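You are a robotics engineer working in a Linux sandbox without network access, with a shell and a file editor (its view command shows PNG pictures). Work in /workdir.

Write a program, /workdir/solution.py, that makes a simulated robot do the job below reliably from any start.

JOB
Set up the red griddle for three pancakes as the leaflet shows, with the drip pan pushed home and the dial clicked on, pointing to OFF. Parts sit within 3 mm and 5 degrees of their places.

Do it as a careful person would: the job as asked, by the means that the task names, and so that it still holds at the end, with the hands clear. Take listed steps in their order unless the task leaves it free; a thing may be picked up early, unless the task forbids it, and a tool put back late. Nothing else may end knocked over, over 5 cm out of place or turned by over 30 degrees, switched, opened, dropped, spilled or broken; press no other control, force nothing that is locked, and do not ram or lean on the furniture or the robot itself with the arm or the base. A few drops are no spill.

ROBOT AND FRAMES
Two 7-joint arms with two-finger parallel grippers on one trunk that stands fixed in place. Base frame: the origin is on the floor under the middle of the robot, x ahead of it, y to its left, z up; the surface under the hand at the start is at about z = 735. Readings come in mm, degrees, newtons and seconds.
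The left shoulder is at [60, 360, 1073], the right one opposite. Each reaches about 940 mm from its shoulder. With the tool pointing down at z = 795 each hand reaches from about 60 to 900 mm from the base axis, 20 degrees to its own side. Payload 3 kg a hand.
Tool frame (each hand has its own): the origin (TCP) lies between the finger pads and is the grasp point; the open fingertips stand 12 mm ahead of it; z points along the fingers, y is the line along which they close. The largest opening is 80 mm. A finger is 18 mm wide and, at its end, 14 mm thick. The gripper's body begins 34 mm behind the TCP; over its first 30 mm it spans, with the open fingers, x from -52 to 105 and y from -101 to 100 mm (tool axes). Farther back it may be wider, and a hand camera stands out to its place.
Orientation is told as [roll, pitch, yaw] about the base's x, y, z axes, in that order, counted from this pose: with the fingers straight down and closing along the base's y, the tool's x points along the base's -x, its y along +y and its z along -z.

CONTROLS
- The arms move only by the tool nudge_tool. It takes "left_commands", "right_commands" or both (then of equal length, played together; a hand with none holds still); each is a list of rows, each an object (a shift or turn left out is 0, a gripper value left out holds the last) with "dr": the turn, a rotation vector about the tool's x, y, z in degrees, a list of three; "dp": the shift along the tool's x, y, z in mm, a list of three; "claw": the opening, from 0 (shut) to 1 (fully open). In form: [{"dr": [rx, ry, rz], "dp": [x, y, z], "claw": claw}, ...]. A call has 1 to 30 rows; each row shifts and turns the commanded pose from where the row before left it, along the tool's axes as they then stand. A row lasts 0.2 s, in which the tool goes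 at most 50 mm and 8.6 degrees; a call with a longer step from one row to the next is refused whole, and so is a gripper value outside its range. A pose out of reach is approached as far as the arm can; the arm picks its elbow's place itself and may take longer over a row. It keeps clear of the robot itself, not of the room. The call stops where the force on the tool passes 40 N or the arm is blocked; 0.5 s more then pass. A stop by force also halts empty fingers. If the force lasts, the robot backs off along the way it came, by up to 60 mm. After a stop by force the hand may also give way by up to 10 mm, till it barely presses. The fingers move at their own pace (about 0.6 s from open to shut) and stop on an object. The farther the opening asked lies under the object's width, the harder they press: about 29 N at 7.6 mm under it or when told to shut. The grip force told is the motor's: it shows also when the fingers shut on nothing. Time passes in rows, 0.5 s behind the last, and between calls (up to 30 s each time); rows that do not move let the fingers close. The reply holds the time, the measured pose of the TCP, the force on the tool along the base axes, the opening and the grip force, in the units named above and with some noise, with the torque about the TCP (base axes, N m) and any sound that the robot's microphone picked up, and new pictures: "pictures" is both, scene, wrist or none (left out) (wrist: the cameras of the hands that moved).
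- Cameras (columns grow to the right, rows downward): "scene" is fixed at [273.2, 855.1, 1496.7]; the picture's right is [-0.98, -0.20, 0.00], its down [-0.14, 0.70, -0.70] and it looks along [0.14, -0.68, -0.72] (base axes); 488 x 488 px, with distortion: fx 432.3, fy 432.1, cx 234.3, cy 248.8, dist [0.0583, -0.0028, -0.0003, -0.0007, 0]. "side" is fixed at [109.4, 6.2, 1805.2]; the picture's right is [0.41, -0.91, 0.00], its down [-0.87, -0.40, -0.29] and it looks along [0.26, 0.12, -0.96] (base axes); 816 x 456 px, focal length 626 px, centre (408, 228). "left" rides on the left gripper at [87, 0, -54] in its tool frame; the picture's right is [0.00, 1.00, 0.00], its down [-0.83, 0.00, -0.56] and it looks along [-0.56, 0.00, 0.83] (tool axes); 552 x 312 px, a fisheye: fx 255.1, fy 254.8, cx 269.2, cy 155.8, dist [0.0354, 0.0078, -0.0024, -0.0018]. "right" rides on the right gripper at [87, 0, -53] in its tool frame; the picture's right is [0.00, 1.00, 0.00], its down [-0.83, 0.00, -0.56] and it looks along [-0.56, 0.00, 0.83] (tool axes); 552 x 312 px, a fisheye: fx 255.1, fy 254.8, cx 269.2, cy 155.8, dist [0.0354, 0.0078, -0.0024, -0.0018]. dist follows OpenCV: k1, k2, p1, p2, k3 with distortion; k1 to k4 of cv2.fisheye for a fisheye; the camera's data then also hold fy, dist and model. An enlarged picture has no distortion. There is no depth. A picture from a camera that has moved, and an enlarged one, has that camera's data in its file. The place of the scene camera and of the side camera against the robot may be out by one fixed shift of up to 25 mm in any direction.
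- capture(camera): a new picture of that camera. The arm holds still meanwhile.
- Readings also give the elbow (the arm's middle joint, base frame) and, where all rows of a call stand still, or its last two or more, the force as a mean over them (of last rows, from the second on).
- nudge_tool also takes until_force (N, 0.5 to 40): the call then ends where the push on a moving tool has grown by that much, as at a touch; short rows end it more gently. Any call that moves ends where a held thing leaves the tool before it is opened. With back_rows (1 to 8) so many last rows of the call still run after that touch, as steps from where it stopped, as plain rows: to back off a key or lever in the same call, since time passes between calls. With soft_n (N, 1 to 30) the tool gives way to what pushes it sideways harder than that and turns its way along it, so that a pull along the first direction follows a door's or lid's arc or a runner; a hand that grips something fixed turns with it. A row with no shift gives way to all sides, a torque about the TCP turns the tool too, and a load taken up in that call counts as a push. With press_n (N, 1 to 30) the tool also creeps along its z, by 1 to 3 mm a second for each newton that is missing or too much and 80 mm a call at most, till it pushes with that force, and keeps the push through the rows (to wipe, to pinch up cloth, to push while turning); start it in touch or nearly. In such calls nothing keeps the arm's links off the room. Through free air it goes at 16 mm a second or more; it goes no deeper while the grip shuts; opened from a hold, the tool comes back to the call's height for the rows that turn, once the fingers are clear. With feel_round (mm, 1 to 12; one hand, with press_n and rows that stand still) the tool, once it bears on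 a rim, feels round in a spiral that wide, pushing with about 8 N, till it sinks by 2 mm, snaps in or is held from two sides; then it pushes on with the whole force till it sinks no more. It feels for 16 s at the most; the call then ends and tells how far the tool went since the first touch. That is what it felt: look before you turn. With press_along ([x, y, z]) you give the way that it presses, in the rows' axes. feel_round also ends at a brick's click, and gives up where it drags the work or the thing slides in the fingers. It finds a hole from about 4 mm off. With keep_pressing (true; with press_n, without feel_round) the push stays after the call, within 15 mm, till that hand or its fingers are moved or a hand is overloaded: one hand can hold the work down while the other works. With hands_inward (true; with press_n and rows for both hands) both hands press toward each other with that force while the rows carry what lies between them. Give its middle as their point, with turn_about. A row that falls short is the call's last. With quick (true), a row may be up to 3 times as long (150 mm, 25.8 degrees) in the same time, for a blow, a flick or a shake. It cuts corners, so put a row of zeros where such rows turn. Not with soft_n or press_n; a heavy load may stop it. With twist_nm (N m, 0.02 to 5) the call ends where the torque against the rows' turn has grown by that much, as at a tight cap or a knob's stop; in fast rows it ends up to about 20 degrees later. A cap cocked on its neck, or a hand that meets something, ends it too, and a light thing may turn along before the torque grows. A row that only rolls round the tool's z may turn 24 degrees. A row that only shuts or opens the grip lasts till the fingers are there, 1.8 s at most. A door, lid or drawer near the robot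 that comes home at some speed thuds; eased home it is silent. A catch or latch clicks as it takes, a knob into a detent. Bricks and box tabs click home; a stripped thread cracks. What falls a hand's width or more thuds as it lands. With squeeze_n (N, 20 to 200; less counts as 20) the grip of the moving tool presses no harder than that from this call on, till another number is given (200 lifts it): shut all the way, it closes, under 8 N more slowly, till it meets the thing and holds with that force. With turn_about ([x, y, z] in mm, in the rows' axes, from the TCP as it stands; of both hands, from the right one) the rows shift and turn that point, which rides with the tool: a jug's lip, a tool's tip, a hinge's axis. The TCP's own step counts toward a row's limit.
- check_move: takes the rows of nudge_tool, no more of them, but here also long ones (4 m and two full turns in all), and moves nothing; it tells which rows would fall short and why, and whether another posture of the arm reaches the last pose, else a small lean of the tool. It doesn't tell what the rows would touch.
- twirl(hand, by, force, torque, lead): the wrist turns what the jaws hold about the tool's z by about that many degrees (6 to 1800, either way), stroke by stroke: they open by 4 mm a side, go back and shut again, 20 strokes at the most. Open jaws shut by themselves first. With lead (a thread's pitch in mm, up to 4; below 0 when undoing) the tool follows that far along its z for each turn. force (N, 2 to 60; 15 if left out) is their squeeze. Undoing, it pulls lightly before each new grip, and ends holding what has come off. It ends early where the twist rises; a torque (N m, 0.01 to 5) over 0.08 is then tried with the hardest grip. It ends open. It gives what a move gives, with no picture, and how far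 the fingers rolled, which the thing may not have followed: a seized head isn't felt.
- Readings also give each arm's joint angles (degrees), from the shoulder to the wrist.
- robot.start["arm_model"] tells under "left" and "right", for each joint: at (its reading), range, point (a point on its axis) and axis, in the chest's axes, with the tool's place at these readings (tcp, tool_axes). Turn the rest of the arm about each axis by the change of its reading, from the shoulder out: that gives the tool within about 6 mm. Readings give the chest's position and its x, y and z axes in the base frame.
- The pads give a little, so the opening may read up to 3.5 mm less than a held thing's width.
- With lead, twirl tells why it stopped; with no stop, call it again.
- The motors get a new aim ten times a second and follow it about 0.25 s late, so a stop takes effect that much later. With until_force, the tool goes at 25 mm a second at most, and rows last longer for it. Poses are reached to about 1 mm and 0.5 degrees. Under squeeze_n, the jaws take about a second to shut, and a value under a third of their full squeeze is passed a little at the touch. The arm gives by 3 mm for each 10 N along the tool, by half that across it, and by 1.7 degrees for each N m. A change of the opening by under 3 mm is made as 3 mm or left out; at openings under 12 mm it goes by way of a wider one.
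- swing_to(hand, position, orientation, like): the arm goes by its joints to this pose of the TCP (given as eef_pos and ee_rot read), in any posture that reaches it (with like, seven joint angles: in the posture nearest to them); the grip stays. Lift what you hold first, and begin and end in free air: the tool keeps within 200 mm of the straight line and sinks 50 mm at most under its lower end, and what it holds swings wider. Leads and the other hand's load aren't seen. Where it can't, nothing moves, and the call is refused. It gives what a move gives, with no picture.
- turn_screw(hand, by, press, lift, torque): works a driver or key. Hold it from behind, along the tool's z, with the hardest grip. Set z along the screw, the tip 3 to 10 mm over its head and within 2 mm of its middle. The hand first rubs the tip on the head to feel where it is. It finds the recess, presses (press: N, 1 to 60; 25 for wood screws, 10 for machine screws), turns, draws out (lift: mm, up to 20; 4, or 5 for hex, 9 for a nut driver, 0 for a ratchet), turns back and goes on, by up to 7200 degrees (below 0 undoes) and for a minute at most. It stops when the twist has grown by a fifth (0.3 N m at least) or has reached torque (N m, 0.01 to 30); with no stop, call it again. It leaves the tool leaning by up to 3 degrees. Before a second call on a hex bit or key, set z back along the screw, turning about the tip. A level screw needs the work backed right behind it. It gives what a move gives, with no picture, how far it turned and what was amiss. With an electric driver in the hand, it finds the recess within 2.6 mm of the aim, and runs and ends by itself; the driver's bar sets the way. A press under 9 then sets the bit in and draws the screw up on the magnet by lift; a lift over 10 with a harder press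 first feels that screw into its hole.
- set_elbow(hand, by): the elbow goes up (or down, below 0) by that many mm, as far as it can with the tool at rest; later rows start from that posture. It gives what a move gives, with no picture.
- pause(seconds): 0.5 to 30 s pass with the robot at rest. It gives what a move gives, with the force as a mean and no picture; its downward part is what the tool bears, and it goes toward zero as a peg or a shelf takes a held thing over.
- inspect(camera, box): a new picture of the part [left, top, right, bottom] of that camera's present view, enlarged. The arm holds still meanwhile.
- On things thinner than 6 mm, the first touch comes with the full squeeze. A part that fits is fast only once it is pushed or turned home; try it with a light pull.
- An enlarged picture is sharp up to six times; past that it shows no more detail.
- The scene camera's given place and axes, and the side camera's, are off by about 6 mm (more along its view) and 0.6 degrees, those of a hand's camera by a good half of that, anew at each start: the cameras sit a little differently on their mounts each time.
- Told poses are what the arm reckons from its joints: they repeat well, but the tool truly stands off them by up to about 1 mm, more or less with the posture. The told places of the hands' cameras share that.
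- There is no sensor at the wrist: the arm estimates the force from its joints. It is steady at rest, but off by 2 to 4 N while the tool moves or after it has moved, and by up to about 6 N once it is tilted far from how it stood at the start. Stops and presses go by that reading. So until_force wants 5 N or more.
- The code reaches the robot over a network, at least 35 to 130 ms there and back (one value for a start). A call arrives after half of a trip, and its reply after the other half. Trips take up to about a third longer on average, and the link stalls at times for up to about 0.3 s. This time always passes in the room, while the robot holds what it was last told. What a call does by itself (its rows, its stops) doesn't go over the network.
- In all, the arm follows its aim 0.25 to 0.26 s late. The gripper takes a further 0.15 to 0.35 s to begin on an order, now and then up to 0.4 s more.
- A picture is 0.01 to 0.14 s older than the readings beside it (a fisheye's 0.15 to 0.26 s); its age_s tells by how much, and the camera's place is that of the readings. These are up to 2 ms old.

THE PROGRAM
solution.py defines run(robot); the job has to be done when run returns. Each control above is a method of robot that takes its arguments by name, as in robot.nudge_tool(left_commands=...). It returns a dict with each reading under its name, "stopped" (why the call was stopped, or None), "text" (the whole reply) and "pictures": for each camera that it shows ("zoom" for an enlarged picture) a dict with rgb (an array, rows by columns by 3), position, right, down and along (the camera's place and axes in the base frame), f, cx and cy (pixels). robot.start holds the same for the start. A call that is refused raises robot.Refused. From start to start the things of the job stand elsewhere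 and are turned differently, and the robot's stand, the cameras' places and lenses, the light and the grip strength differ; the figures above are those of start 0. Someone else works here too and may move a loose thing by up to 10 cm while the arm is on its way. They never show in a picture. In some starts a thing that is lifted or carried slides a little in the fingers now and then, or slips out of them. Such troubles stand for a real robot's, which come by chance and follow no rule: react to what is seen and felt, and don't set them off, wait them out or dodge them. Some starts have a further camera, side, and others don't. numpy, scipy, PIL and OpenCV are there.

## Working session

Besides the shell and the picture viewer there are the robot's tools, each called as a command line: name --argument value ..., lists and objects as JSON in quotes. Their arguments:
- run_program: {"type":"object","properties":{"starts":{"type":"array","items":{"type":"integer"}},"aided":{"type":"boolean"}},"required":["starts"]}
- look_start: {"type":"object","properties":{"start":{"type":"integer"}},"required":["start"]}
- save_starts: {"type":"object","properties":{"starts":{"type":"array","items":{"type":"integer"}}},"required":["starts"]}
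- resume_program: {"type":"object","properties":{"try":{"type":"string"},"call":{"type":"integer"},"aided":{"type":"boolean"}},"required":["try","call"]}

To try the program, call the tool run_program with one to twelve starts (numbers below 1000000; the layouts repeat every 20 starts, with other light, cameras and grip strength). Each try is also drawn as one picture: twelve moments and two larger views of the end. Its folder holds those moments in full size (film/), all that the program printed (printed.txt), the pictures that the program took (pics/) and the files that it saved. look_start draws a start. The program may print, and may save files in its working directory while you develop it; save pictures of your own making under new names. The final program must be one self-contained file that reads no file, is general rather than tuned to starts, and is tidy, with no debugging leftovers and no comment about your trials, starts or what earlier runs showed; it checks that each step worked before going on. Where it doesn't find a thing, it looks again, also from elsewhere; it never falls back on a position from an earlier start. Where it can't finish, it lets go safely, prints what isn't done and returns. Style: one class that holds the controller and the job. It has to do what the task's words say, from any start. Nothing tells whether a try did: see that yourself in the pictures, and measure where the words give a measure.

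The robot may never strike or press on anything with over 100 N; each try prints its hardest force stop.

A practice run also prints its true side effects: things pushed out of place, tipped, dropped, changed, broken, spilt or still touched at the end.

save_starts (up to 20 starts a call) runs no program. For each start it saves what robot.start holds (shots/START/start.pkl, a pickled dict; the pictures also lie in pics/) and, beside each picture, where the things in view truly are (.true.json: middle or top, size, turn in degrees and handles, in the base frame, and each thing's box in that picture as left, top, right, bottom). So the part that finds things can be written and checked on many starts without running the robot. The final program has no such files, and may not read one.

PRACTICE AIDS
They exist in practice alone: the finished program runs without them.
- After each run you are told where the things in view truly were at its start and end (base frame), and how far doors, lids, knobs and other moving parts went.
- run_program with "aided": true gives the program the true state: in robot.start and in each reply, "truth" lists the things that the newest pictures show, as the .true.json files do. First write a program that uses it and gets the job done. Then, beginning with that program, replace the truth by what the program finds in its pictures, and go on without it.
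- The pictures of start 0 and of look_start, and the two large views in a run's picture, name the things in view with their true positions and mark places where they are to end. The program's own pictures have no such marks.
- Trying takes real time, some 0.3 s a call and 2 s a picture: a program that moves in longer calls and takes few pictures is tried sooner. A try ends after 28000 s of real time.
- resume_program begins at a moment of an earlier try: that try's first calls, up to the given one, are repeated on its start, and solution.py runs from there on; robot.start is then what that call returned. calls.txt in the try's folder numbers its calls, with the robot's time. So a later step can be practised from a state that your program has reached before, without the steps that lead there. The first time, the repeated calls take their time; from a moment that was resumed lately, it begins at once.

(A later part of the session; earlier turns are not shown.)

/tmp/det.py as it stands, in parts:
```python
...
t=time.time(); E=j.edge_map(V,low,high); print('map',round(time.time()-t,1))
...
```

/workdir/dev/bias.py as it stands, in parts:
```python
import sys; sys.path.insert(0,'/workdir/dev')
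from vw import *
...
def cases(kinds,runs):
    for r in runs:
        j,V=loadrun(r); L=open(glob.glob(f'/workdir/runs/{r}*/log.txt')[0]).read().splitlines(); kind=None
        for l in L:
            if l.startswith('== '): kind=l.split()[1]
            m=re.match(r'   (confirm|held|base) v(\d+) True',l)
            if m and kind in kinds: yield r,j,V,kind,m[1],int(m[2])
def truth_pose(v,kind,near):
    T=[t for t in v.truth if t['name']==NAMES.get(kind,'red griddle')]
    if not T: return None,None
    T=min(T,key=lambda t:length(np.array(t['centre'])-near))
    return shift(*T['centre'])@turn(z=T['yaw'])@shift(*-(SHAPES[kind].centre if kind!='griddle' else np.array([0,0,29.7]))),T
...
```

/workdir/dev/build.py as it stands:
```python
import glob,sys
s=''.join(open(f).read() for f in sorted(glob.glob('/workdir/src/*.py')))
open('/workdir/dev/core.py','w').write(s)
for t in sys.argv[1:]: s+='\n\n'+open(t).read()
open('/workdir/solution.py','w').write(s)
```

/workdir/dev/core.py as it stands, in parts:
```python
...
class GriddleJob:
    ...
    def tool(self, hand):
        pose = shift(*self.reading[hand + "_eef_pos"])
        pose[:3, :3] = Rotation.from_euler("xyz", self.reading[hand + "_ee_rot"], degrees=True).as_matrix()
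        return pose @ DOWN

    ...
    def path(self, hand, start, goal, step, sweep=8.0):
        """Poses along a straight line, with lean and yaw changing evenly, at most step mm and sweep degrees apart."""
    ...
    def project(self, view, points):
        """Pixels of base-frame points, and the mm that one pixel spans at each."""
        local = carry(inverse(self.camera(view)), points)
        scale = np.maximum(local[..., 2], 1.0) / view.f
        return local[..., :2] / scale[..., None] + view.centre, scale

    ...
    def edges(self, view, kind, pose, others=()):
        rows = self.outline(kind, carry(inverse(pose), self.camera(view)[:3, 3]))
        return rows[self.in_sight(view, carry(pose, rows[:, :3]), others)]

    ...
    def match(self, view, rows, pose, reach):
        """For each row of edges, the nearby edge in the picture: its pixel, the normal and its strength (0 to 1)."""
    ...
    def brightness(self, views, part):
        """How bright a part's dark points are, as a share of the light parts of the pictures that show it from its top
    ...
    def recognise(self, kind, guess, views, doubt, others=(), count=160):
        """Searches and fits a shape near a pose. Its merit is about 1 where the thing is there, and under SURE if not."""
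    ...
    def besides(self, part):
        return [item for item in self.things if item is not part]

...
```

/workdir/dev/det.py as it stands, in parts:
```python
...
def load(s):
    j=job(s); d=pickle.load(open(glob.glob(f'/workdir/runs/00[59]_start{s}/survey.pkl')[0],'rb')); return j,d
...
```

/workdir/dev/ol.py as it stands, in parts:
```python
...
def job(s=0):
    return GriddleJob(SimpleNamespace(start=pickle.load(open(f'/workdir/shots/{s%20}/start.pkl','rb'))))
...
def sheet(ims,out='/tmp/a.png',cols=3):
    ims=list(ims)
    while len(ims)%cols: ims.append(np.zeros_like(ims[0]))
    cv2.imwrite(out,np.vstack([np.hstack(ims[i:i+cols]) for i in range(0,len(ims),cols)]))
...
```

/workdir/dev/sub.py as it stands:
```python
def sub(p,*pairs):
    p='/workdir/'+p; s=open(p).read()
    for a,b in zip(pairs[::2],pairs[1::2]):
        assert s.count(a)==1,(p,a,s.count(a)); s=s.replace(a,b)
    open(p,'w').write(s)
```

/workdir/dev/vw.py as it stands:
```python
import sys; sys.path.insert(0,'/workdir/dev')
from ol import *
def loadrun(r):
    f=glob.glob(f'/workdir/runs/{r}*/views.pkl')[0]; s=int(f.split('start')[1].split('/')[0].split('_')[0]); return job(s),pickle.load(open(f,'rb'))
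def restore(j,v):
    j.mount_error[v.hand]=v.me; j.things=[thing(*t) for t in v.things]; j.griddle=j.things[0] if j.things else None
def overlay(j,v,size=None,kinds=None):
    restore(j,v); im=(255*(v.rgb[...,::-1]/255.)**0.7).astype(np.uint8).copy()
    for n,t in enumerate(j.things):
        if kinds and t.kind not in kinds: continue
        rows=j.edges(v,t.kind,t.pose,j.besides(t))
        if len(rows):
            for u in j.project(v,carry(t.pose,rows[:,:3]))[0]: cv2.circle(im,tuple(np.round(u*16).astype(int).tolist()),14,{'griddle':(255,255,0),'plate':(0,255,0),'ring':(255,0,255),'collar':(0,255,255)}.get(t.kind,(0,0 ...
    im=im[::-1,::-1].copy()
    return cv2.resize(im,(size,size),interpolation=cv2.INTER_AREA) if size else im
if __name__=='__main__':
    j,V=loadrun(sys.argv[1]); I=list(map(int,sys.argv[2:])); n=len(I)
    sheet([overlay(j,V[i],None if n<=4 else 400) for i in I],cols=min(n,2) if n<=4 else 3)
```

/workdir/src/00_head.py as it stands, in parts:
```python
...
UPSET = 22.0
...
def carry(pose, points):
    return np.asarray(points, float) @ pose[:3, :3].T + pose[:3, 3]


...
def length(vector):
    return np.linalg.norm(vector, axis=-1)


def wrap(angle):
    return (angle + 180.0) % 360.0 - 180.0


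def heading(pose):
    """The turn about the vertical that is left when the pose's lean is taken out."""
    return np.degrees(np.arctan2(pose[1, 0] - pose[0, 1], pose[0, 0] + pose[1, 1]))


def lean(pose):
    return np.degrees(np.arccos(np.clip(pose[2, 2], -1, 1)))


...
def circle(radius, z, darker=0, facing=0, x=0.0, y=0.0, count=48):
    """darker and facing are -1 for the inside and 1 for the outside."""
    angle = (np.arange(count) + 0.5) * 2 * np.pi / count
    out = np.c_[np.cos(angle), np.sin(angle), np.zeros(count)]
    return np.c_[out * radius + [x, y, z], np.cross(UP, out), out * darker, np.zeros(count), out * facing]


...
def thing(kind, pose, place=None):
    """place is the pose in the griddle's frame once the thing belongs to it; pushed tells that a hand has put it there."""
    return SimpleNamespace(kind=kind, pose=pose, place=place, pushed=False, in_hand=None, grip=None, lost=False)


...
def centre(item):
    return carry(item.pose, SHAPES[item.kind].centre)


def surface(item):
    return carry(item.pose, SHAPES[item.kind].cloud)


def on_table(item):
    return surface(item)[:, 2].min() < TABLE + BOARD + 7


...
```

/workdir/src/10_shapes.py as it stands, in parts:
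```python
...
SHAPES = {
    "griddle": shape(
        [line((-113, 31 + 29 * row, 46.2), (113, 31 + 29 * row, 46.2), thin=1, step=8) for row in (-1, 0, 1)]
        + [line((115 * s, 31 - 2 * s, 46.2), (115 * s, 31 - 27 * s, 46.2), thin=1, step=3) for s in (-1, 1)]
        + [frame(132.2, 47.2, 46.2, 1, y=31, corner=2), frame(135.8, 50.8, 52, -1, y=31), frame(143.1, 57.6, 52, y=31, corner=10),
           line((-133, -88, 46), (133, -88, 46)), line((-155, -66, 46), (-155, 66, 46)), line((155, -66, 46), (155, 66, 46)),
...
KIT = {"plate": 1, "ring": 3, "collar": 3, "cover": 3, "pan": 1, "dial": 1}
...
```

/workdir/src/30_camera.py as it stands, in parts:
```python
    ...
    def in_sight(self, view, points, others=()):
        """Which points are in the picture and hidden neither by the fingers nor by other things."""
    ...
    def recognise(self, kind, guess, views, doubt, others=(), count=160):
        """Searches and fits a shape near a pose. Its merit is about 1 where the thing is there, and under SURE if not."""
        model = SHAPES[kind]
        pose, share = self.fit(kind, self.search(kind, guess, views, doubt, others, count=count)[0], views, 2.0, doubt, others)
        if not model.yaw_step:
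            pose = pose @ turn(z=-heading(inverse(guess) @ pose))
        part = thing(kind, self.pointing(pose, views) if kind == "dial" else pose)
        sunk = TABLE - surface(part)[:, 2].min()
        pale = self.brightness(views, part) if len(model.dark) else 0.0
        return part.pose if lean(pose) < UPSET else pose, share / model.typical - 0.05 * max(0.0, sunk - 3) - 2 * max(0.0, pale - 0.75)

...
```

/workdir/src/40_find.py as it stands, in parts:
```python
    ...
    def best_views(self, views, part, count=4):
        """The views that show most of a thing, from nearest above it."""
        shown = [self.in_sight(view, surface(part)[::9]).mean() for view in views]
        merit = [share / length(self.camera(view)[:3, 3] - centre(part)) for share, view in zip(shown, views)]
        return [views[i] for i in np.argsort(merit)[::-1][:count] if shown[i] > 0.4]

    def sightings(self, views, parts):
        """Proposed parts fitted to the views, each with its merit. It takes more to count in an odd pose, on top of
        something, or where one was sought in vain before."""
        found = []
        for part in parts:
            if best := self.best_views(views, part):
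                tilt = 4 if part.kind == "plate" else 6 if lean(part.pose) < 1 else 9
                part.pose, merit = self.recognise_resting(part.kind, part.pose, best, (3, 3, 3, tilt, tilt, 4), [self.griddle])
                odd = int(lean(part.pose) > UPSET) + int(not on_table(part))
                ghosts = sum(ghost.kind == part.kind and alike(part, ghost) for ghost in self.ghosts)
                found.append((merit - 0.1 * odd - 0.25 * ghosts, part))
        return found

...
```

```bash
cd /workdir && cat > /tmp/v.py <<'E'
import sys; sys.path.insert(0,'/workdir/dev')
from bias import *
runs=['014_start3','014_start5','014_start9','014_start7']
R={}
for r,j,V,kind,what,i in cases(list(KIT),runs):
    v=V[i]; restore(j,v); k='griddle' if what=='base' else kind
    c=[t for t in j.things if t.kind==k]
    if not c: continue
    part=min(c,key=lambda t:length(centre(t)[:2]-v.tool[:2,3]))
    P,T=truth_pose(v,k,centre(part))
    if P is None or T['tilt']>2 or length((P-part.pose)[:3,3])>8: continue
    n=len(j.edges(v,k,P,j.besides(part)))
    pale=0
    if len(SHAPES[k].dark):
        p,m=j.recognise(k,P,[v],(1.5,1.5,1.5,2,2,2),j.besides(part)); pale=j.brightness([v],thing(k,p))
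    R.setdefault((kind,what),[]).append((n,pale))
for k,a in sorted(R.items()): a=np.array(a); print(k,len(a),'rows',np.percentile(a[:,0],[0,10,50]),'pale',np.percentile(a[:,1],[50,90,100]))
E
python3 /tmp/v.py; sed -n 1,60p dev/det.py
```

```text
('collar', 'base') 12 rows [115.  115.2 148. ] pale [0. 0. 0.]
('collar', 'confirm') 35 rows [ 87.  103.4 113. ] pale [0. 0. 0.]
('collar', 'held') 24 rows [46.  46.3 67. ] pale [0. 0. 0.]
('cover', 'base') 17 rows [149. 149. 171.] pale [0. 0. 0.]
('cover', 'confirm') 31 rows [114. 115. 143.] pale [0.34 0.39 0.44]
('cover', 'held') 34 rows [ 81.  84. 107.] pale [0.21 0.24 0.26]
('dial', 'base') 3 rows [ 97. 119. 207.] pale [0. 0. 0.]
('dial', 'confirm') 62 rows [114. 114. 116.] pale [0.37 0.41 0.54]
('dial', 'held') 21 rows [78. 79. 80.] pale [0.31 0.32 0.33]
('pan', 'base') 9 rows [50.  50.8 73. ] pale [0. 0. 0.]
('pan', 'confirm') 29 rows [ 0.  0. 91.] pale [0.3  0.36 0.45]
('pan', 'held') 20 rows [ 7. 14. 26.] pale [0.   0.24 0.26]
('plate', 'base') 4 rows [165.  166.8 173. ] pale [0. 0. 0.]
('plate', 'confirm') 12 rows [190.  210.1 219.5] pale [0.31 0.38 0.39]
('plate', 'held') 8 rows [206.  207.4 216. ] pale [0.33 0.37 0.38]
('ring', 'base') 12 rows [ 99.  102.4 116. ] pale [0. 0. 0.]
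('ring', 'confirm') 36 rows [ 95.  116.  139.5] pale [0. 0. 0.]
('ring', 'held') 24 rows [ 83.   84.9 117. ] pale [0. 0. 0.]
import sys; sys.path.insert(0,'/workdir/dev')
from ol import *
NAMES={'plate':'griddle plate','ring':'pancake ring','collar':'paper collar','cover':'steam cover','pan':'drip pan','dial':'heat dial'}
def load(s):
    j=job(s); d=pickle.load(open(glob.glob(f'/workdir/runs/00[59]_start{s}/survey.pkl')[0],'rb')); return j,d
def surveyed(s,fallen=False):
    j,d=load(s); g=calib(j,d,False); j.griddle=thing('griddle',g,np.eye(4)); j.things=[j.griddle]
    V=d['sur_left']+d['sur_right']; j.spot_leaflet(V); j.detect(V,g[:2,3]-(320,570),g[:2,3]+(220,570),fallen); return j,d
if __name__=='__main__':
  for s in map(int,sys.argv[1:]):
    t=time.time(); j,d=surveyed(s); o=[]
    for p in j.things[1:]:
        if p.kind=='leaflet': o.append('L'); continue
        T=min((t for t in d['seen'] if t['name']==NAMES[p.kind]),key=lambda t:length(centre(p)-t['centre']))
        o.append(f"{p.kind[:3]} {length(centre(p)-T['centre']):.0f}/{lean(p.pose)-T['tilt']:.0f}"+(f"/{wrap(heading(p.pose)-T['yaw']):.0f}" if SHAPES[p.kind].keyed else ''))
    print(s,f'{time.time()-t:.0f}s',{k:j.missing(k) for k in KIT if j.missing(k)},'  '.join(o),flush=True)
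    pickle.dump([(t.kind,t.pose,t.place) for t in j.things],open(f'/tmp/things{s}.pkl','wb'))
```

```bash
cd /workdir/dev && python3 - <<'E'
from sub import sub
sub('src/30_camera.py','2 * max(0.0, pale - 0.75)','2 * max(0.0, pale - 0.7)')
sub('src/40_find.py','shown = [self.in_sight(view, surface(part)[::9]).mean() for view in views]','shown = [self.in_sight(view, surface(part)[::9], [self.griddle]).mean() for view in views]',
'odd = int(lean(part.pose) > UPSET) + int(not on_table(part))','odd = min(lean(part.pose) / UPSET, 1) + (not on_table(part))')
E
cd /workdir && python3 dev/build.py && (python3 dev/det.py 0 1 2 3 24 25 > /tmp/d1.txt &  python3 dev/det.py 26 27 28 29 30 33 > /tmp/d2.txt; wait); cat /tmp/d1.txt /tmp/d2.txt; python3 dev/fal.py | cut -c1-250
```

```text
0 28s {} L  pla 1/0/-0  rin 1/0  rin 1/1  col 1/0  col 1/0  cov 1/0  pan 1/0/-0  rin 1/0  col 1/0  cov 2/-1  dia 2/0/-0  cov 1/2
1 22s {} L  col 1/0  col 1/0  cov 1/0  cov 1/0  rin 1/0  cov 1/0  col 3/1  pla 2/0/-1  rin 2/0  rin 2/0  dia 2/0/-1  pan 4/-5/-3
2 19s {} L  pan 2/0/1  rin 2/1  rin 1/0  cov 2/0  col 1/0  rin 1/0  dia 1/0/-0  col 1/0  cov 1/0  col 2/1  pla 3/0/0  cov 2/-1
3 28s {} L  pan 3/0/-0  pla 1/0/0  col 2/0  cov 2/3  rin 2/0  rin 1/1  col 2/0  rin 1/-1  dia 3/0/-0  cov 2/-1  cov 7/-7  col 2/0
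24 29s {} L  cov 1/0  pan 5/-7/0  col 0/0  col 1/0  col 1/0  cov 1/0  pla 2/-0/-0  rin 2/0  dia 1/0/0  cov 1/1  rin 3/1  rin 3/0
25 18s {} L  rin 0/0  cov 1/0  col 1/0  pan 1/-0/-1  col 1/0  rin 1/1  pla 0/0/0  col 2/0  rin 2/0  cov 1/0  cov 1/0  dia 1/0/-0
26 31s {} L  cov 1/0  pan 2/0/0  col 2/0  col 2/0  col 1/0  pla 2/0/-0  cov 1/0  rin 2/0  rin 3/-1  dia 2/0/0  rin 1/0  cov 2/0
27 20s {} L  cov 1/0  dia 2/0/-0  rin 1/0  col 2/0  col 1/1  pla 0/0/-0  col 2/0  rin 1/0  rin 1/0  cov 2/1  cov 3/0  pan 1/0/0
28 20s {} L  cov 1/0  col 1/0  col 1/0  col 1/0  cov 1/0  rin 1/0  rin 1/0  cov 1/0  pan 3/0/0  rin 2/-1  pla 1/0/-0  dia 2/0/0
29 27s {} L  cov 1/0  col 1/0  rin 2/0  cov 1/0  cov 1/0  col 1/0  col 1/0  pan 3/0/0  rin 2/0  rin 2/0  pla 2/0/-0  dia 2/0/0
30 19s {} L  rin 2/0  pla 1/0/0  rin 2/0  pan 3/0/-0  col 1/1  cov 1/0  cov 2/-0  rin 2/0  col 1/1  col 3/0  dia 2/0/-1  cov 2/1
33 19s {} L  cov 4/2  cov 1/0  rin 2/0  cov 3/0  pla 1/0/0  rin 2/1  rin 2/0  col 2/0  pan 4/0/0  col 2/0  col 2/0  dia 2/0/1
2 4 truth ([347.0, -24.0, 757.0], 99) -> [('dial', array([347., -23., 756.]), 95)] [(0.73, 95, 2), (0.58, 91, 5), (0.56, 92, 70), (0.56, 92, 63), (0.55, 82, 140), (0.49, 92, 112)]
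22 24 truth ([455.0, -64.0, 752.0], 0) -> [('dial', array([454., -64., 752.]), 0)] [(np.float64(0.93), 0, 1), (np.float64(0.86), 14, 3), (np.float64(0.81), 9, 2), (0.62, 151, 4), (np.float64(0.57), 21, 4), (0.26, 109, 142)]
28 30 truth ([444.0, -51.0, 757.0], 99) -> [('dial', array([443., -50., 757.]), 97)] [(0.74, 97, 1), (0.61, 82, 3), (0.26, 109, 174), (0.24, 114, 156), (np.float64(0.19), 5, 159), (0.13, 109, 164)]
36 38 truth ([444.0, -51.0, 757.0], 99) -> [('dial', array([444., -50., 757.]), 96)] [(0.8, 96, 1), (0.6, 83, 3), (np.float64(0.38), 28, 5), (0.23, 114, 152), (0.22, 105, 165), (0.22, 103, 183)]
44 46 truth ([516.0, 541.0, 752.0], 0) -> [('dial', array([516., 541., 751.]), 0)] [(np.float64(0.91), 0, 1), (np.float64(0.85), 11, 4), (np.float64(0.81), 12, 1), (np.float64(0.7), 17, 2), (np.float64(0.54), 149, 5), (np.float64(0.47), 0, 135)]
50 52 truth ([516.0, 541.0, 752.0], 0) -> [('dial', array([516., 541., 750.]), 0)] [(np.float64(0.91), 0, 2), (np.float64(0.86), 13, 1), (np.float64(0.81), 12, 2), (np.float64(0.8), 12, 2), (np.float64(0.49), 0, 137), (np.float64(0.45), 167, 3)]
56 58 truth ([516.0, 560.0, 757.0], 99) -> [] [(np.float64(0.44), 107, 123), (np.float64(0.42), 0, 153), (0.41, 108, 181), (0.41, 107, 151), (0.35, 108, 114), (0.34, 109, 111)]
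62 64 truth ([516.0, 560.0, 757.0], 99) -> [] [(0.56, 114, 248), (0.53, 109, 299), (0.49, 105, 293), (0.47, 105, 187), (0.46, 110, 280), (0.45, 91, 288)]
8 10 truth ([450.0, -9.0, 754.0], 0) -> [('pan', array([449.,  -8., 753.]), 0)] [(np.float64(1.12), 0, 1), (np.float64(0.03), 3, 159), (np.float64(0.03), 10, 23), (np.float64(-0.04), 5, 18), (np.float64(-0.13), 10, 129), (np.float64(-0.28), 8, 20)]
```

```bash
cd /workdir && python3 dev/build.py dev/t_log.py
```

```text
(no output)
```

run_program --starts '[10,11,12,13,14]' --aided true

```text
start 10: the program ran to its end; ended at 513 s after 274 calls; force stops 0; side effects: none; picture: runs/020_start10/film.png
truly, at the start (base frame, mm): red griddle middle [587.0, 123.0, 765.0], turned -95.0 degrees; griddle plate middle [553.0, 555.0, 758.0], turned -164.0 degrees; pancake ring middle [423.0, 321.0, 763.0], turned 133.0 degrees; paper collar middle [532.0, -101.0, 769.0], turned 78.0 degrees; steam cover middle [398.0, -308.0, 786.0], turned 18.0 degrees; pancake ring middle [545.0, 371.0, 763.0], turned -90.0 degrees; paper collar middle [551.0, -176.0, 769.0], turned -90.0 degrees; steam cover middle [551.0, -273.0, 788.0], turned -90.0 degrees; pancake ring middle [648.0, 340.0, 763.0], turned 94.0 degrees; paper collar middle [697.0, -157.0, 769.0], turned -32.0 degrees; steam cover middle [653.0, -330.0, 786.0], turned 83.0 degrees; drip pan middle [432.0, -83.0, 754.0], turned -180.0 degrees; heat dial middle [621.0, -91.0, 752.0], turned -65.0 degrees; leaflet middle [850.0, 255.0, 868.0], turned -92.0 degrees; beater whisk middle [785.0, -411.0, 819.0], turned -90.0 degrees; wooden crank knob middle [660.0, -490.0, 753.0], turned -90.0 degrees
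truly, at the end (base frame, mm): red griddle middle [587.0, 123.0, 765.0], turned -95.0 degrees; griddle plate middle [618.0, 120.0, 796.0], turned -95.0 degrees; pancake ring middle [621.0, 207.0, 806.0], turned 173.0 degrees; paper collar middle [621.0, 207.0, 812.0], turned 75.0 degrees; steam cover middle [620.0, 207.0, 831.0], turned 14.0 degrees; pancake ring middle [605.0, 35.0, 806.0], turned -95.0 degrees; paper collar middle [605.0, 35.0, 812.0], turned -53.0 degrees; steam cover middle [613.0, 121.0, 831.0], turned -95.0 degrees; pancake ring middle [613.0, 120.0, 806.0], turned 74.0 degrees; paper collar middle [613.0, 121.0, 812.0], turned 6.0 degrees; steam cover middle [606.0, 35.0, 831.0], turned 123.0 degrees; drip pan middle [527.0, 199.0, 756.0], turned -95.0 degrees; heat dial middle [519.0, 29.0, 792.0], turned -93.0 degrees; beater jar middle [685.0, -595.0, 791.0], turned -90.0 degrees; brass pinion middle [653.0, -705.0, 743.0], turned -90.0 degrees; pump collar middle [660.0, 714.0, 744.0], turned -90.0 degrees
The griddle is set up.

start 11: the program ran to its end; ended at 522 s after 275 calls; force stops 0; side effects: none; picture: runs/020_start11/film.png
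truly, at the start (base frame, mm): red griddle middle [500.0, 175.0, 765.0], turned -90.0 degrees; griddle plate middle [489.0, 595.0, 758.0], turned -167.0 degrees; pancake ring middle [352.0, 369.0, 763.0], turned -69.0 degrees; paper collar middle [337.0, -129.0, 769.0], turned -90.0 degrees; steam cover middle [305.0, -234.0, 788.0], turned 172.0 degrees; pancake ring middle [445.0, 421.0, 763.0], turned -90.0 degrees; paper collar middle [495.0, -154.0, 769.0], turned -52.0 degrees; steam cover middle [432.0, -263.0, 788.0], turned -160.0 degrees; pancake ring middle [555.0, 440.0, 763.0], turned 13.0 degrees; paper collar middle [592.0, -58.0, 769.0], turned -5.0 degrees; steam cover middle [600.0, -190.0, 788.0], turned 26.0 degrees; drip pan middle [388.0, -47.0, 754.0], turned -90.0 degrees; heat dial middle [525.0, -24.0, 752.0], turned 71.0 degrees; beater whisk middle [685.0, -361.0, 819.0], turned -90.0 degrees; whisk rack middle [685.0, -395.0, 800.0], turned -90.0 degrees; beater whisk middle [685.0, -429.0, 819.0], turned -90.0 degrees
truly, at the end (base frame, mm): red griddle middle [501.0, 175.0, 765.0], turned -90.0 degrees; griddle plate middle [532.0, 174.0, 796.0], turned -90.0 degrees; pancake ring middle [528.0, 260.0, 806.0], turned -24.0 degrees; paper collar middle [526.0, 88.0, 812.0], turned -108.0 degrees; steam cover middle [526.0, 88.0, 831.0], turned 171.0 degrees; pancake ring middle [526.0, 174.0, 806.0], turned -46.0 degrees; paper collar middle [527.0, 174.0, 812.0], turned -97.0 degrees; steam cover middle [528.0, 260.0, 831.0], turned -161.0 degrees; pancake ring middle [527.0, 88.0, 806.0], turned 12.0 degrees; paper collar middle [528.0, 260.0, 812.0], turned -6.0 degrees; steam cover middle [527.0, 175.0, 831.0], turned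 40.0 degrees; drip pan middle [433.0, 245.0, 756.0], turned -89.0 degrees; heat dial middle [442.0, 76.0, 792.0], turned -90.0 degrees; brass pinion middle [553.0, -711.0, 743.0], turned -90.0 degrees; brass pinion middle [553.0, -655.0, 743.0], turned -90.0 degrees; pump collar middle [560.0, 764.0, 744.0], turned -90.0 degrees
The griddle is set up.

start 12: the program ran to its end; ended at 512 s after 287 calls; force stops 0; side effects: none; picture: runs/020_start12/film.png
truly, at the start (base frame, mm): red griddle middle [513.0, 169.0, 765.0], turned -89.0 degrees; griddle plate middle [505.0, 585.0, 758.0], turned 178.0 degrees; pancake ring middle [323.0, 297.0, 755.0], turned -58.0 degrees; paper collar middle [362.0, 54.0, 761.0], turned -46.0 degrees; steam cover middle [270.0, -165.0, 787.0], turned 86.0 degrees; pancake ring middle [443.0, 419.0, 763.0], turned -91.0 degrees; paper collar middle [445.0, -132.0, 769.0], turned -90.0 degrees; steam cover middle [449.0, -269.0, 788.0], turned -3.0 degrees; pancake ring middle [577.0, 441.0, 763.0], turned 66.0 degrees; paper collar middle [588.0, -49.0, 769.0], turned -97.0 degrees; steam cover middle [572.0, -282.0, 786.0], turned -79.0 degrees; drip pan middle [388.0, -47.0, 754.0], turned -90.0 degrees; heat dial middle [521.0, -90.0, 752.0], turned -10.0 degrees; beater whisk middle [685.0, -361.0, 819.0], turned -90.0 degrees; leaflet middle [769.0, 263.0, 868.0], turned -83.0 degrees; whisk rack middle [685.0, -395.0, 800.0], turned -90.0 degrees
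truly, at the end (base frame, mm): red griddle middle [513.0, 169.0, 765.0], turned -89.0 degrees; griddle plate middle [543.0, 170.0, 796.0], turned -89.0 degrees; pancake ring middle [536.0, 255.0, 806.0], turned -11.0 degrees; paper collar middle [538.0, 83.0, 812.0], turned -44.0 degrees; steam cover middle [537.0, 255.0, 831.0], turned 87.0 degrees; pancake ring middle [539.0, 170.0, 806.0], turned -135.0 degrees; paper collar middle [536.0, 255.0, 812.0], turned -87.0 degrees; steam cover middle [540.0, 83.0, 831.0], turned -3.0 degrees; pancake ring middle [539.0, 83.0, 806.0], turned 68.0 degrees; paper collar middle [539.0, 170.0, 812.0], turned -51.0 degrees; steam cover middle [539.0, 169.0, 831.0], turned -48.0 degrees; drip pan middle [445.0, 238.0, 756.0], turned -89.0 degrees; heat dial middle [457.0, 68.0, 792.0], turned -89.0 degrees; brass pinion middle [553.0, -711.0, 743.0], turned -90.0 degrees; pump collar middle [560.0, 764.0, 744.0], turned -90.0 degrees; brass pinion middle [553.0, -655.0, 743.0], turned -90.0 degrees
The griddle is set up.

start 13: the program ran to its end; ended at 529 s after 279 calls; force stops 0; side effects: none; picture: runs/020_start13/film.png
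truly, at the start (base frame, mm): red griddle middle [611.0, 81.0, 765.0], turned -83.0 degrees; griddle plate middle [472.0, 510.0, 758.0], turned -97.0 degrees; pancake ring middle [428.0, 238.0, 759.0], turned 80.0 degrees; paper collar middle [465.0, -246.0, 769.0], turned 173.0 degrees; steam cover middle [433.0, -329.0, 788.0], turned -90.0 degrees; pancake ring middle [545.0, 321.0, 763.0], turned -90.0 degrees; paper collar middle [580.0, -214.0, 769.0], turned -87.0 degrees; steam cover middle [545.0, -329.0, 788.0], turned -90.0 degrees; pancake ring middle [663.0, 405.0, 763.0], turned -122.0 degrees; paper collar middle [694.0, -181.0, 769.0], turned 96.0 degrees; steam cover middle [657.0, -329.0, 788.0], turned -90.0 degrees; drip pan middle [430.0, -140.0, 754.0], turned -87.0 degrees; heat dial middle [556.0, -138.0, 752.0], turned -134.0 degrees; beater whisk middle [785.0, -461.0, 819.0], turned -90.0 degrees; wooden crank knob middle [660.0, -540.0, 753.0], turned -90.0 degrees; beater whisk middle [785.0, -529.0, 819.0], turned -90.0 degrees
truly, at the end (base frame, mm): red griddle middle [611.0, 81.0, 765.0], turned -83.0 degrees; griddle plate middle [642.0, 85.0, 796.0], turned -83.0 degrees; pancake ring middle [627.0, 170.0, 806.0], turned 57.0 degrees; paper collar middle [627.0, 170.0, 812.0], turned 165.0 degrees; steam cover middle [646.0, -1.0, 831.0], turned -108.0 degrees; pancake ring middle [638.0, 84.0, 806.0], turned -113.0 degrees; paper collar middle [647.0, -3.0, 812.0], turned -35.0 degrees; steam cover middle [638.0, 83.0, 831.0], turned -87.0 degrees; pancake ring middle [647.0, -2.0, 806.0], turned -115.0 degrees; paper collar middle [638.0, 84.0, 812.0], turned 43.0 degrees; steam cover middle [626.0, 169.0, 831.0],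 turned 97.0 degrees; drip pan middle [535.0, 142.0, 755.0], turned -83.0 degrees; heat dial middle [565.0, -25.0, 792.0], turned -83.0 degrees; beater jar middle [685.0, -645.0, 791.0], turned -90.0 degrees; pump collar middle [660.0, 664.0, 744.0], turned -90.0 degrees; pump collar middle [665.0, 736.0, 744.0], turned -90.0 degrees
The griddle is set up.

start 14: the program ran to its end; ended at 583 s after 315 calls; force stops 0; side effects: none; picture: runs/020_start14/film.png
truly, at the start (base frame, mm): red griddle middle [507.0, 173.0, 765.0], turned -87.0 degrees; griddle plate middle [537.0, 577.0, 758.0], turned -15.0 degrees; pancake ring middle [333.0, 395.0, 763.0], turned 176.0 degrees; paper collar middle [343.0, -124.0, 769.0], turned -92.0 degrees; steam cover middle [303.0, -281.0, 785.0], turned 172.0 degrees; pancake ring middle [429.0, 415.0, 763.0], turned 161.0 degrees; paper collar middle [451.0, -130.0, 769.0], turned -92.0 degrees; steam cover middle [448.0, -227.0, 788.0], turned -92.0 degrees; pancake ring middle [543.0, 431.0, 763.0], turned -87.0 degrees; paper collar middle [559.0, -130.0, 769.0], turned -92.0 degrees; steam cover middle [560.0, -230.0, 788.0], turned -92.0 degrees; drip pan middle [396.0, -44.0, 754.0], turned -92.0 degrees; heat dial middle [523.0, -47.0, 752.0], turned -67.0 degrees; beater whisk middle [685.0, -361.0, 819.0], turned -90.0 degrees; leaflet middle [763.0, 85.0, 868.0], turned -81.0 degrees; whisk rack middle [685.0, -395.0, 800.0], turned -90.0 degrees
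truly, at the end (base frame, mm): red griddle middle [507.0, 173.0, 765.0], turned -87.0 degrees; griddle plate middle [538.0, 174.0, 796.0], turned -87.0 degrees; pancake ring middle [528.0, 259.0, 806.0], turned 136.0 degrees; paper collar middle [538.0, 88.0, 812.0], turned -92.0 degrees; steam cover middle [539.0, 88.0, 831.0], turned 175.0 degrees; pancake ring middle [533.0, 174.0, 806.0], turned 119.0 degrees; paper collar middle [533.0, 174.0, 812.0], turned -132.0 degrees; steam cover middle [527.0, 259.0, 831.0], turned -91.0 degrees; pancake ring middle [538.0, 88.0, 806.0], turned -74.0 degrees; paper collar middle [528.0, 258.0, 812.0], turned -87.0 degrees; steam cover middle [533.0, 175.0, 831.0], turned -88.0 degrees; drip pan middle [436.0, 240.0, 755.0], turned -86.0 degrees; heat dial middle [454.0, 70.0, 792.0], turned -84.0 degrees; brass pinion middle [553.0, -711.0, 743.0], turned -90.0 degrees; brass pinion middle [553.0, -655.0, 743.0], turned -90.0 degrees; thumb nut middle [553.0, -772.0, 743.0], turned -90.0 degrees
The griddle is set up.
```

```bash
cd /workdir && ls runs/020_start10 && for s in 10 11 12 13 14; do echo "--- $s"; grep -E "SLIP|>>|False|None|cannot|! travel|! check|thud|crack" runs/020_start$s/log.txt | grep -v "spot False" | cut -c1-170; done
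```

```text
calls.txt
film
film.png
log.txt
pics
printed.txt
solution.py
views.pkl
--- 10
  >> put_aside call 216
   ! call 264 t492.5 nudge_tool None ['heard: snap']
  >> review call 267
--- 11
  >> put_aside call 240
  >> review call 266
  >> swing right True w80.1 F[ 2.3 -0.4  1.7] J[75, -28, -100, 109, -30, 69, -15] -> w80.1 F[-0.6  0.   2.3] J[-36, 7, 0, 110, 0, 62, -35]
--- 12
   SLIP ring part at (-132.0,-187.1,68.9) y88.6 t[-0.1 -0.1]
   ! travel right miss [218.5  46.4] w51.4 F[1.  0.5 0.1] J[46, 48, 31, 90, -48, 51, 99] strain 0.05
  line_up -> None w51.4 F[1.  0.5 0.1] J[46, 48, 31, 90, -48, 51, 99]
  >> look_for call 104
  >> review call 110
  check -> False off [216.7  17.2   0.1]
  push -> False off [1.6 3.9 1.2] w21.1 F[ 1.2  0.3 -1. ] J[18, 50, 39, 84, -33, 58, 63] yaw 1 strain 0.00
  >> review call 280
--- 13
   SLIP plate part at (-342.2,-75.6,72.9) y-10.4 t[0.  0.1]
   ! travel left miss [336.2  10.4] w0.0 F[-0.4 -0.6 -0.5] J[2, 16, -7, 140, 5, 24, -103] strain 0.00
  line_up -> None w0.0 F[-0.4 -0.6 -0.5] J[2, 16, -7, 140, 5, 24, -103]
  >> look_for call 55
  >> review call 61
  check -> False off [358.4  27.1  10.3]
  >> review call 272
--- 14
   confirm v46 False [0.05 0.08] d (0.0,0.0,0.0) y0.0 t[0. 0.] z6.9 lean 0.0 
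  >> look_for call 116
  approach -> False
   SLIP pan part at (200.1,-123.1,67.8) y-5.4 t[ 0.7 -0.3]
   ! travel right miss [267.    5.5] w0.0 F[-0.8  0.6  1.3] J[25, 14, 20, 148, -17, 19, 62] strain 0.00
  line_up -> None w0.0 F[-0.8  0.6  1.3] J[25, 14, 20, 148, -17, 19, 62]
  >> look_for call 231
  >> review call 237
  check -> False off [276.5  56.3   5.3]
   SLIP pan part at (170.7,-126.7,60.1) y-7.6 t[ 0.3 -0.6]
   ! travel right miss [236.8   7.6] w0.0 F[-0.2 -2.1  0.6] J[31, 17, 17, 144, -16, 20, 66] strain 0.00
  line_up -> None w0.0 F[-0.2 -2.1  0.6] J[31, 17, 17, 144, -16, 20, 66]
  >> look_for call 253
  >> review call 259
  check -> False off [246.2  60.5   7.6]
   ! call 305 t563.4 nudge_tool None ['heard: snap']
  >> review call 308
```

View /workdir/runs/020_start14/film.png

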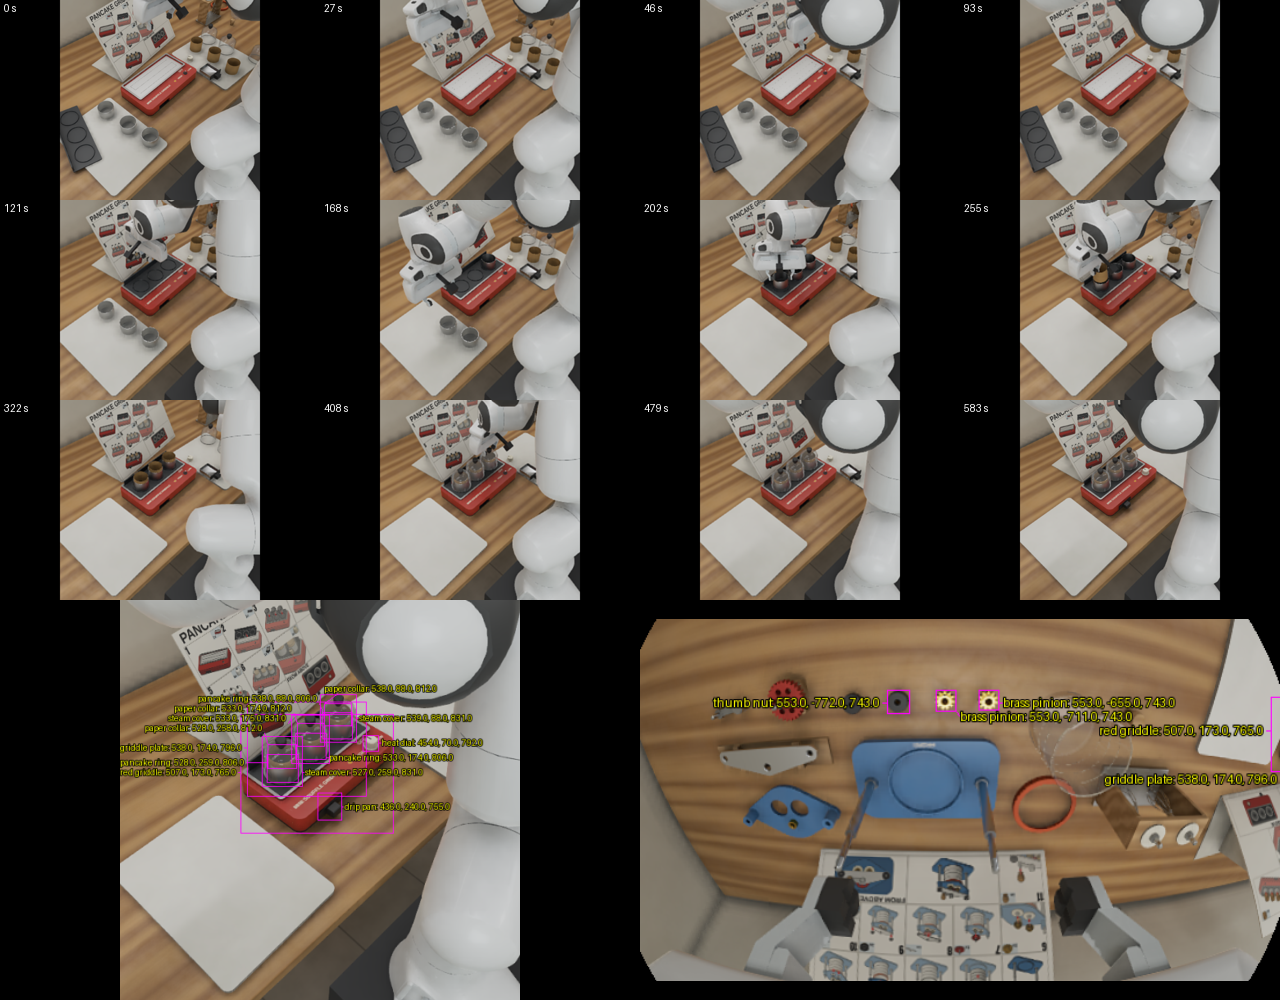

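```bash
cd /workdir; for s in 10 14 11 13; do echo "--- $s"; sed -n '/== dial/,$p' runs/020_start$s/log.txt | cut -c1-190; done
```

```text
--- 10
== dial 100 call 249 t467.4
  plan call 249 2s right cost 2.8 at (210.1,53.0,7.5) y30.3 t[-0. -0.] grip 17 yaw 55 lean 10 spot False
   confirm v91 True [1.31 1.27 1.27] d (-0.3,1.0,0.1) y-0.2 t[-0.  -0.1] z7.1 lean 0.1 
   confirm v92 True [1.17 1.22 1.18] d (0.5,-0.4,1.0) y0.0 t[0.  0.1] z8.1 lean 0.0 
  seize -> True w28.8 F[3.  2.1 0.3] J[10, 41, 14, 115, -11, 18, -25]
   held v93 True [0.86] d (0.0,-0.4,1.1) y-0.8 t[1.1 0.6]
   base v94 True [1.00] d (-0.1,-0.5,0.5) y-0.0 t[0. 0.] z0.0
   held v95 True [1.17] d (0.3,-0.6,0.3) y-0.7 t[-1.2 -1.1]
   ! call 264 t492.5 nudge_tool None ['heard: snap']
  push -> True off [ 0.7 -2.3  0.3] w30.0 F[-4.6 -5.2 32.4] J[33, 33, 6, 121, -16, 16, 26] yaw 27 strain 0.00
   confirm v96 True [1.32 1.35 1.32] d (-0.3,0.1,2.0) y2.1 t[-0.2  0.1] z48.2 lean 0.0 
  check -> True off [ 0.7 -0.3  2.3]
  >> review call 267
   base v97 True [1.06] d (-0.2,0.1,-0.1) y-0.0 t[0. 0.] z-0.0
   confirm v97 True [1.11 1.12 1.12] d (-0.1,0.7,-0.4) y0.0 t[-0.  0.] z50.8 lean 0.0 cover
   confirm v97 True [1.13 1.05 1.08] d (0.4,0.1,-0.1) y-0.0 t[-0.6 -0.7] z51.1 lean 0.9 cover
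   confirm v97 True [1.00 0.90 0.89] d (1.2,0.2,-0.6) y0.0 t[ 0.4 -0.9] z50.6 lean 1.0 cover
   confirm v97 True [0.82] d (-1.1,1.0,0.4) y-0.1 t[ 1.1 -0. ] z9.2 lean 1.1 pan
   confirm v97 True [1.09 1.09 1.08] d (0.2,0.0,-0.1) y2.4 t[0.2 0.6] z48.4 lean 0.7 dial
  review left []
end 512.8 (585.8,123.4,735.0) y-95.1 t[0. 0.] cpu 72
--- 14
== dial 100 call 290 t540.4
  plan call 290 2s right cost 2.9 at (222.1,5.1,6.0) y18.9 t[-0. -0.] grip 17 yaw 52 lean 10 spot False
   confirm v108 True [1.14 1.15 1.14] d (-1.8,0.7,0.1) y1.1 t[-0. -0.] z6.9 lean 0.0 
   confirm v109 True [1.10 1.11 1.11] d (-0.0,-0.2,0.8) y0.2 t[0. 0.] z7.7 lean 0.0 
  seize -> True w28.5 F[-0.5 -0.3  1.9] J[20, 34, 11, 128, -14, 9, -11]
   held v110 True [0.83] d (-0.8,-0.1,1.1) y-1.4 t[1.1 1.3]
   base v111 True [1.01] d (0.5,0.8,-0.2) y-0.6 t[0. 0.] z0.6
   ! call 302 t559.8 nudge_tool TOUCH 
   held v112 True [1.02] d (1.0,-0.7,-0.0) y-1.4 t[1.5 0.6]
   ! call 305 t563.4 nudge_tool None ['heard: snap']
  push -> True off [ 0.5 -0.1  0.3] w28.5 F[-3.  -5.6 22.4] J[40, 31, 6, 123, -13, 21, 22] yaw 36 strain 0.00
   confirm v113 True [1.33 1.34 1.33] d (0.2,0.5,-0.4) y2.6 t[ 0.3 -0.1] z48.5 lean 0.0 
  check -> True off [ 1.  -0.6  2.7]
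  >> review call 308
   base v114 True [0.99] d (-0.2,1.2,-1.1) y0.4 t[0. 0.] z-0.5
   confirm v114 True [1.22 1.22 1.24] d (-0.0,0.4,1.0) y0.0 t[-0. -0.] z51.7 lean 0.0 cover
   confirm v114 True [1.15 1.18 1.18] d (1.6,-0.6,1.3) y-0.0 t[0. 0.] z52.0 lean 0.0 cover
   confirm v114 True [1.09 1.16 1.11] d (1.6,0.2,0.9) y0.0 t[-0. -0.] z51.6 lean 0.0 cover
   confirm v114 True [0.96] d (-1.2,0.7,0.4) y0.0 t[ 1.1 -0. ] z8.6 lean 1.1 pan
   confirm v114 True [1.12 1.12 1.14] d (0.2,-0.8,0.4) y2.2 t[-0. -0.] z48.3 lean 0.0 dial
  review left []
end 583.4 (506.9,172.7,734.5) y-86.8 t[0. 0.] cpu 83
--- 11
== dial 100 call 233 t422.5
  plan call 233 22s right cost 5.8 at (199.4,24.8,7.1) y161.6 t[-0. -0.] grip 1 yaw 71 lean 10 spot (350.0,-20.0,0.0) y90.0 t[0. 0.]
   confirm v87 True [1.34 1.34 1.35] d (1.2,-0.3,0.1) y0.3 t[-0.  0.] z7.6 lean 0.0 
   confirm v88 True [1.22 1.26 1.23] d (-0.1,-0.0,0.5) y-0.1 t[-0. -0.] z8.1 lean 0.0 
  seize -> True w28.9 F[-0.7 -1.1  3.5] J[12, 38, 19, 124, -21, 13, -24]
  >> put_aside call 240
   held v89 True [1.06] d (-0.6,-0.3,1.3) y0.9 t[ 0.2 -1.7]
   ! call 244 t461.9 nudge_tool TOUCH 
   confirm v90 True [1.16 1.15 1.16] d (-0.4,-0.9,-0.7) y-1.2 t[-0.3  0.4] z8.5 lean 0.4 
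  plan call 247 1s right cost 2.2 at (349.7,-20.6,8.1) y88.9 t[-0.3 -0.1] grip 13 yaw 89 lean 10 spot False
   confirm v91 True [1.26 1.27 1.27] d (0.4,-0.1,-0.2) y0.1 t[ 0.1 -0.3] z8.3 lean 0.0 
   confirm v92 True [1.29 1.29 1.29] d (-0.2,0.3,0.3) y0.3 t[-0.5 -0.6] z8.7 lean 0.8 
  seize -> True w28.2 F[-1.2  1.9  1.6] J[38, 26, -9, 140, 54, 14, -111]
   held v93 True [0.96] d (1.4,-0.4,1.0) y-0.4 t[1.6 0.5]
   base v94 True [0.99] d (0.4,-0.4,0.1) y-0.1 t[0. 0.] z0.5
   ! call 259 t486.2 nudge_tool TOUCH 
   ! call 260 t493.5 nudge_tool stopped in row 2 (right hand): it sank and bears again, or is held from two sides; the commanded pose is now the measured one 
   held v95 True [1.20] d (-0.2,-0.4,0.0) y-0.0 t[1.  0.3]
   ! call 263 t496.9 nudge_tool TOUCH ['heard: snap']
  push -> True off [0.9 0.7 0.1] w28.2 F[-0.1 -0.3  1.1] J[90, 38, -38, 121, 35, 27, 28] yaw -0 strain 0.00
   confirm v96 True [1.40 1.40 1.40] d (-0.4,0.4,-0.1) y-0.1 t[-0.3  0.3] z49.6 lean 0.4 
  check -> True off [0.4 0.6 0.4]
  >> review call 266
   base v97 True [1.08] d (-0.1,0.8,-0.7) y0.0 t[0. 0.] z-0.1
   confirm v97 True [1.16 1.19 1.20] d (0.3,0.0,-0.3) y0.0 t[-0.1  0.1] z50.7 lean 0.1 cover
   confirm v97 True [1.18 1.19 1.19] d (1.0,0.2,-0.4) y-0.0 t[ 0. -0.] z50.7 lean 0.1 cover
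   confirm v97 True [1.21 1.17 1.19] d (1.0,-0.3,-0.6) y-0.0 t[-0.2  0.1] z50.4 lean 0.2 cover
   confirm v97 True [0.59] d (0.7,-1.7,0.4) y0.7 t[ 1.2 -0. ] z9.0 lean 1.2 pan
   confirm v97 True [1.20 1.21 1.21] d (0.4,0.1,-0.4) y-0.1 t[0. 0.] z48.0 lean 0.0 dial
  review left []
  >> swing right True w80.1 F[ 2.3 -0.4  1.7] J[75, -28, -100, 109, -30, 69, -15] -> w80.1 F[-0.6  0.   2.3] J[-36, 7, 0, 110, 0, 62, -35]
end 521.9 (501.3,175.3,734.9) y-90.3 t[0. 0.] cpu 96
--- 13
== dial 100 call 254 t485.4
  plan call 254 2s right cost 3.9 at (209.9,-81.1,6.9) y-50.6 t[-0. -0.] grip 15 yaw -29 lean 10 spot False
   confirm v95 True [1.12 1.12 1.13] d (-0.0,1.0,0.1) y-0.0 t[-0.  0.] z7.4 lean 0.0 
   confirm v96 True [1.06 1.06 1.06] d (0.1,-0.0,0.4) y-0.1 t[-0. -0.] z7.8 lean 0.0 
  seize -> True w27.8 F[ 0.  -0.1 -0.1] J[17, 33, 5, 128, -38, 17, 85]
   held v97 True [0.85] d (0.3,-0.7,1.2) y0.1 t[0.3 0.3]
   base v98 True [0.97] d (-0.1,-0.6,0.3) y-0.1 t[0. 0.] z0.7
   ! call 266 t505.4 nudge_tool TOUCH 
   held v99 True [1.12] d (-0.1,-0.9,0.6) y-0.3 t[1.2 0.5]
   ! call 269 t509.0 nudge_tool TOUCH ['heard: snap']
  push -> True off [0.8 0.6 0.2] w27.8 F[0.7 2.3 1.1] J[8, 36, 24, 118, -37, 24, 37] yaw 23 strain 0.00
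   confirm v100 True [1.28 1.28 1.28] d (0.0,0.5,-0.3) y0.4 t[ 0.  -0.1] z49.6 lean 0.0 
  check -> True off [0.3 0.3 0.6]
  >> review call 272
   base v101 True [1.05] d (-0.5,0.5,-0.2) y-0.1 t[0. 0.] z0.5
   confirm v101 True [1.12 1.12 1.11] d (0.9,-1.1,-0.4) y-0.0 t[ 0.  -0.2] z51.3 lean 0.2 cover
   confirm v101 True [1.11 1.12 1.11] d (0.1,0.5,-0.5) y-0.0 t[-0.1 -0. ] z51.1 lean 0.1 cover
   confirm v101 True [1.02 1.04 1.04] d (-1.4,-0.3,-0.1) y0.0 t[-0.   0.1] z51.6 lean 0.1 cover
   confirm v101 True [0.55] d (-0.2,-1.3,0.5) y-0.1 t[1.1 0. ] z9.7 lean 1.1 pan
   confirm v101 True [1.07 1.07 1.08] d (0.0,-0.1,0.4) y0.7 t[0. 0.] z49.3 lean 0.0 dial
  review left []
end 529.2 (610.4,80.8,735.5) y-83.1 t[0. 0.] cpu 140
```

```bash
cd /workdir && cat > dev/dialyaw.py <<'E'
import sys; sys.path.insert(0,'/workdir/dev')
from bias import *
runs=sys.argv[1].split(',')
D=[]
for r in runs:
    j,V=loadrun(r); L=open(glob.glob(f'/workdir/runs/{r}*/log.txt')[0]).read().splitlines(); kind=None
    for l in L:
        if l.startswith('== '): kind=l.split()[1]
        m=re.match(r'   (confirm|held) v(\d+) True',l)
        if m and kind=='dial' and not l.endswith(('cover','pan','dial')):
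            v=V[int(m[2])]; restore(j,v); part=[t for t in j.things if t.kind=='dial'][0]
            P,T=truth_pose(v,'dial',centre(part))
            if P is None or T['tilt']>3: continue
            D.append((r,int(m[2]),m[1],v,P,T))
    del V
pickle.dump(D,open('/tmp/dial_views2.pkl','wb')); print(len(D))
E
python3 dev/dialyaw.py 020_start10,020_start11,020_start12,020_start13,020_start14,014_start3,016_start7,014_start9
cat > /tmp/v.py <<'E'
import sys; sys.path.insert(0,'/workdir/dev')
from vw import *
D=pickle.load(open('/tmp/dial_views2.pkl','rb')); j=job(0); ims=[]; last=None
for r,i,w,v,P,T in D:
    restore(j,v); part=[t for t in j.things if t.kind=='dial'][0]
    p,m=j.recognise('dial',P,[v],(1.2,1.2,1.2,2,2,2),j.besides(part))
    if r!=last: print(); print(r,end=': '); last=r
    print(f"{w[0]}{i} {wrap(heading(p)-T['yaw']):.1f}",end='  ')
    if w=='held' and r.startswith('020'):
        u,s=j.project(v,carry(p,(0,0,14))); h=int(24/s)
        im=v.rgb[...,::-1].copy()
        for q in j.project(v,carry(p,[(0,y,18.6) for y in range(0,14,2)]))[0]: cv2.circle(im,tuple(np.round(q*16).astype(int).tolist()),14,(0,0,255),-1,cv2.LINE_AA,4)
        ims.append(cv2.resize(cv2.getRectSubPix(im,(2*h,2*h),tuple(map(float,u))),(300,300),interpolation=cv2.INTER_CUBIC)[::-1,::-1])
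sheet(ims,cols=4)
E
python3 /tmp/v.py
```

```text
43

020_start10: c91 0.5  c92 0.3  h93 -0.3  h95 -2.1  c96 0.7  
020_start11: c87 0.6  c88 -0.8  h89 1.3  c90 -0.6  c91 -0.3  c92 -0.1  h93 0.6  h95 -0.3  c96 -0.3  
020_start12: c98 0.3  c99 0.1  h100 0.2  h102 0.3  c103 -0.2  
020_start13: c95 0.5  c96 0.6  h97 -0.1  h99 -0.6  c100 0.7  
020_start14: c108 0.8  c109 0.5  h110 -0.6  h112 -2.9  c113 -0.1  
014_start3: c94 0.7  c95 -0.1  h96 -3.0  h98 -2.6  c99 0.4  
016_start7: c6 0.9  c7 0.6  h8 -2.9  c9 0.4  c10 0.2  c11 0.2  h12 -0.1  h14 -0.1  c15 -0.1  
```

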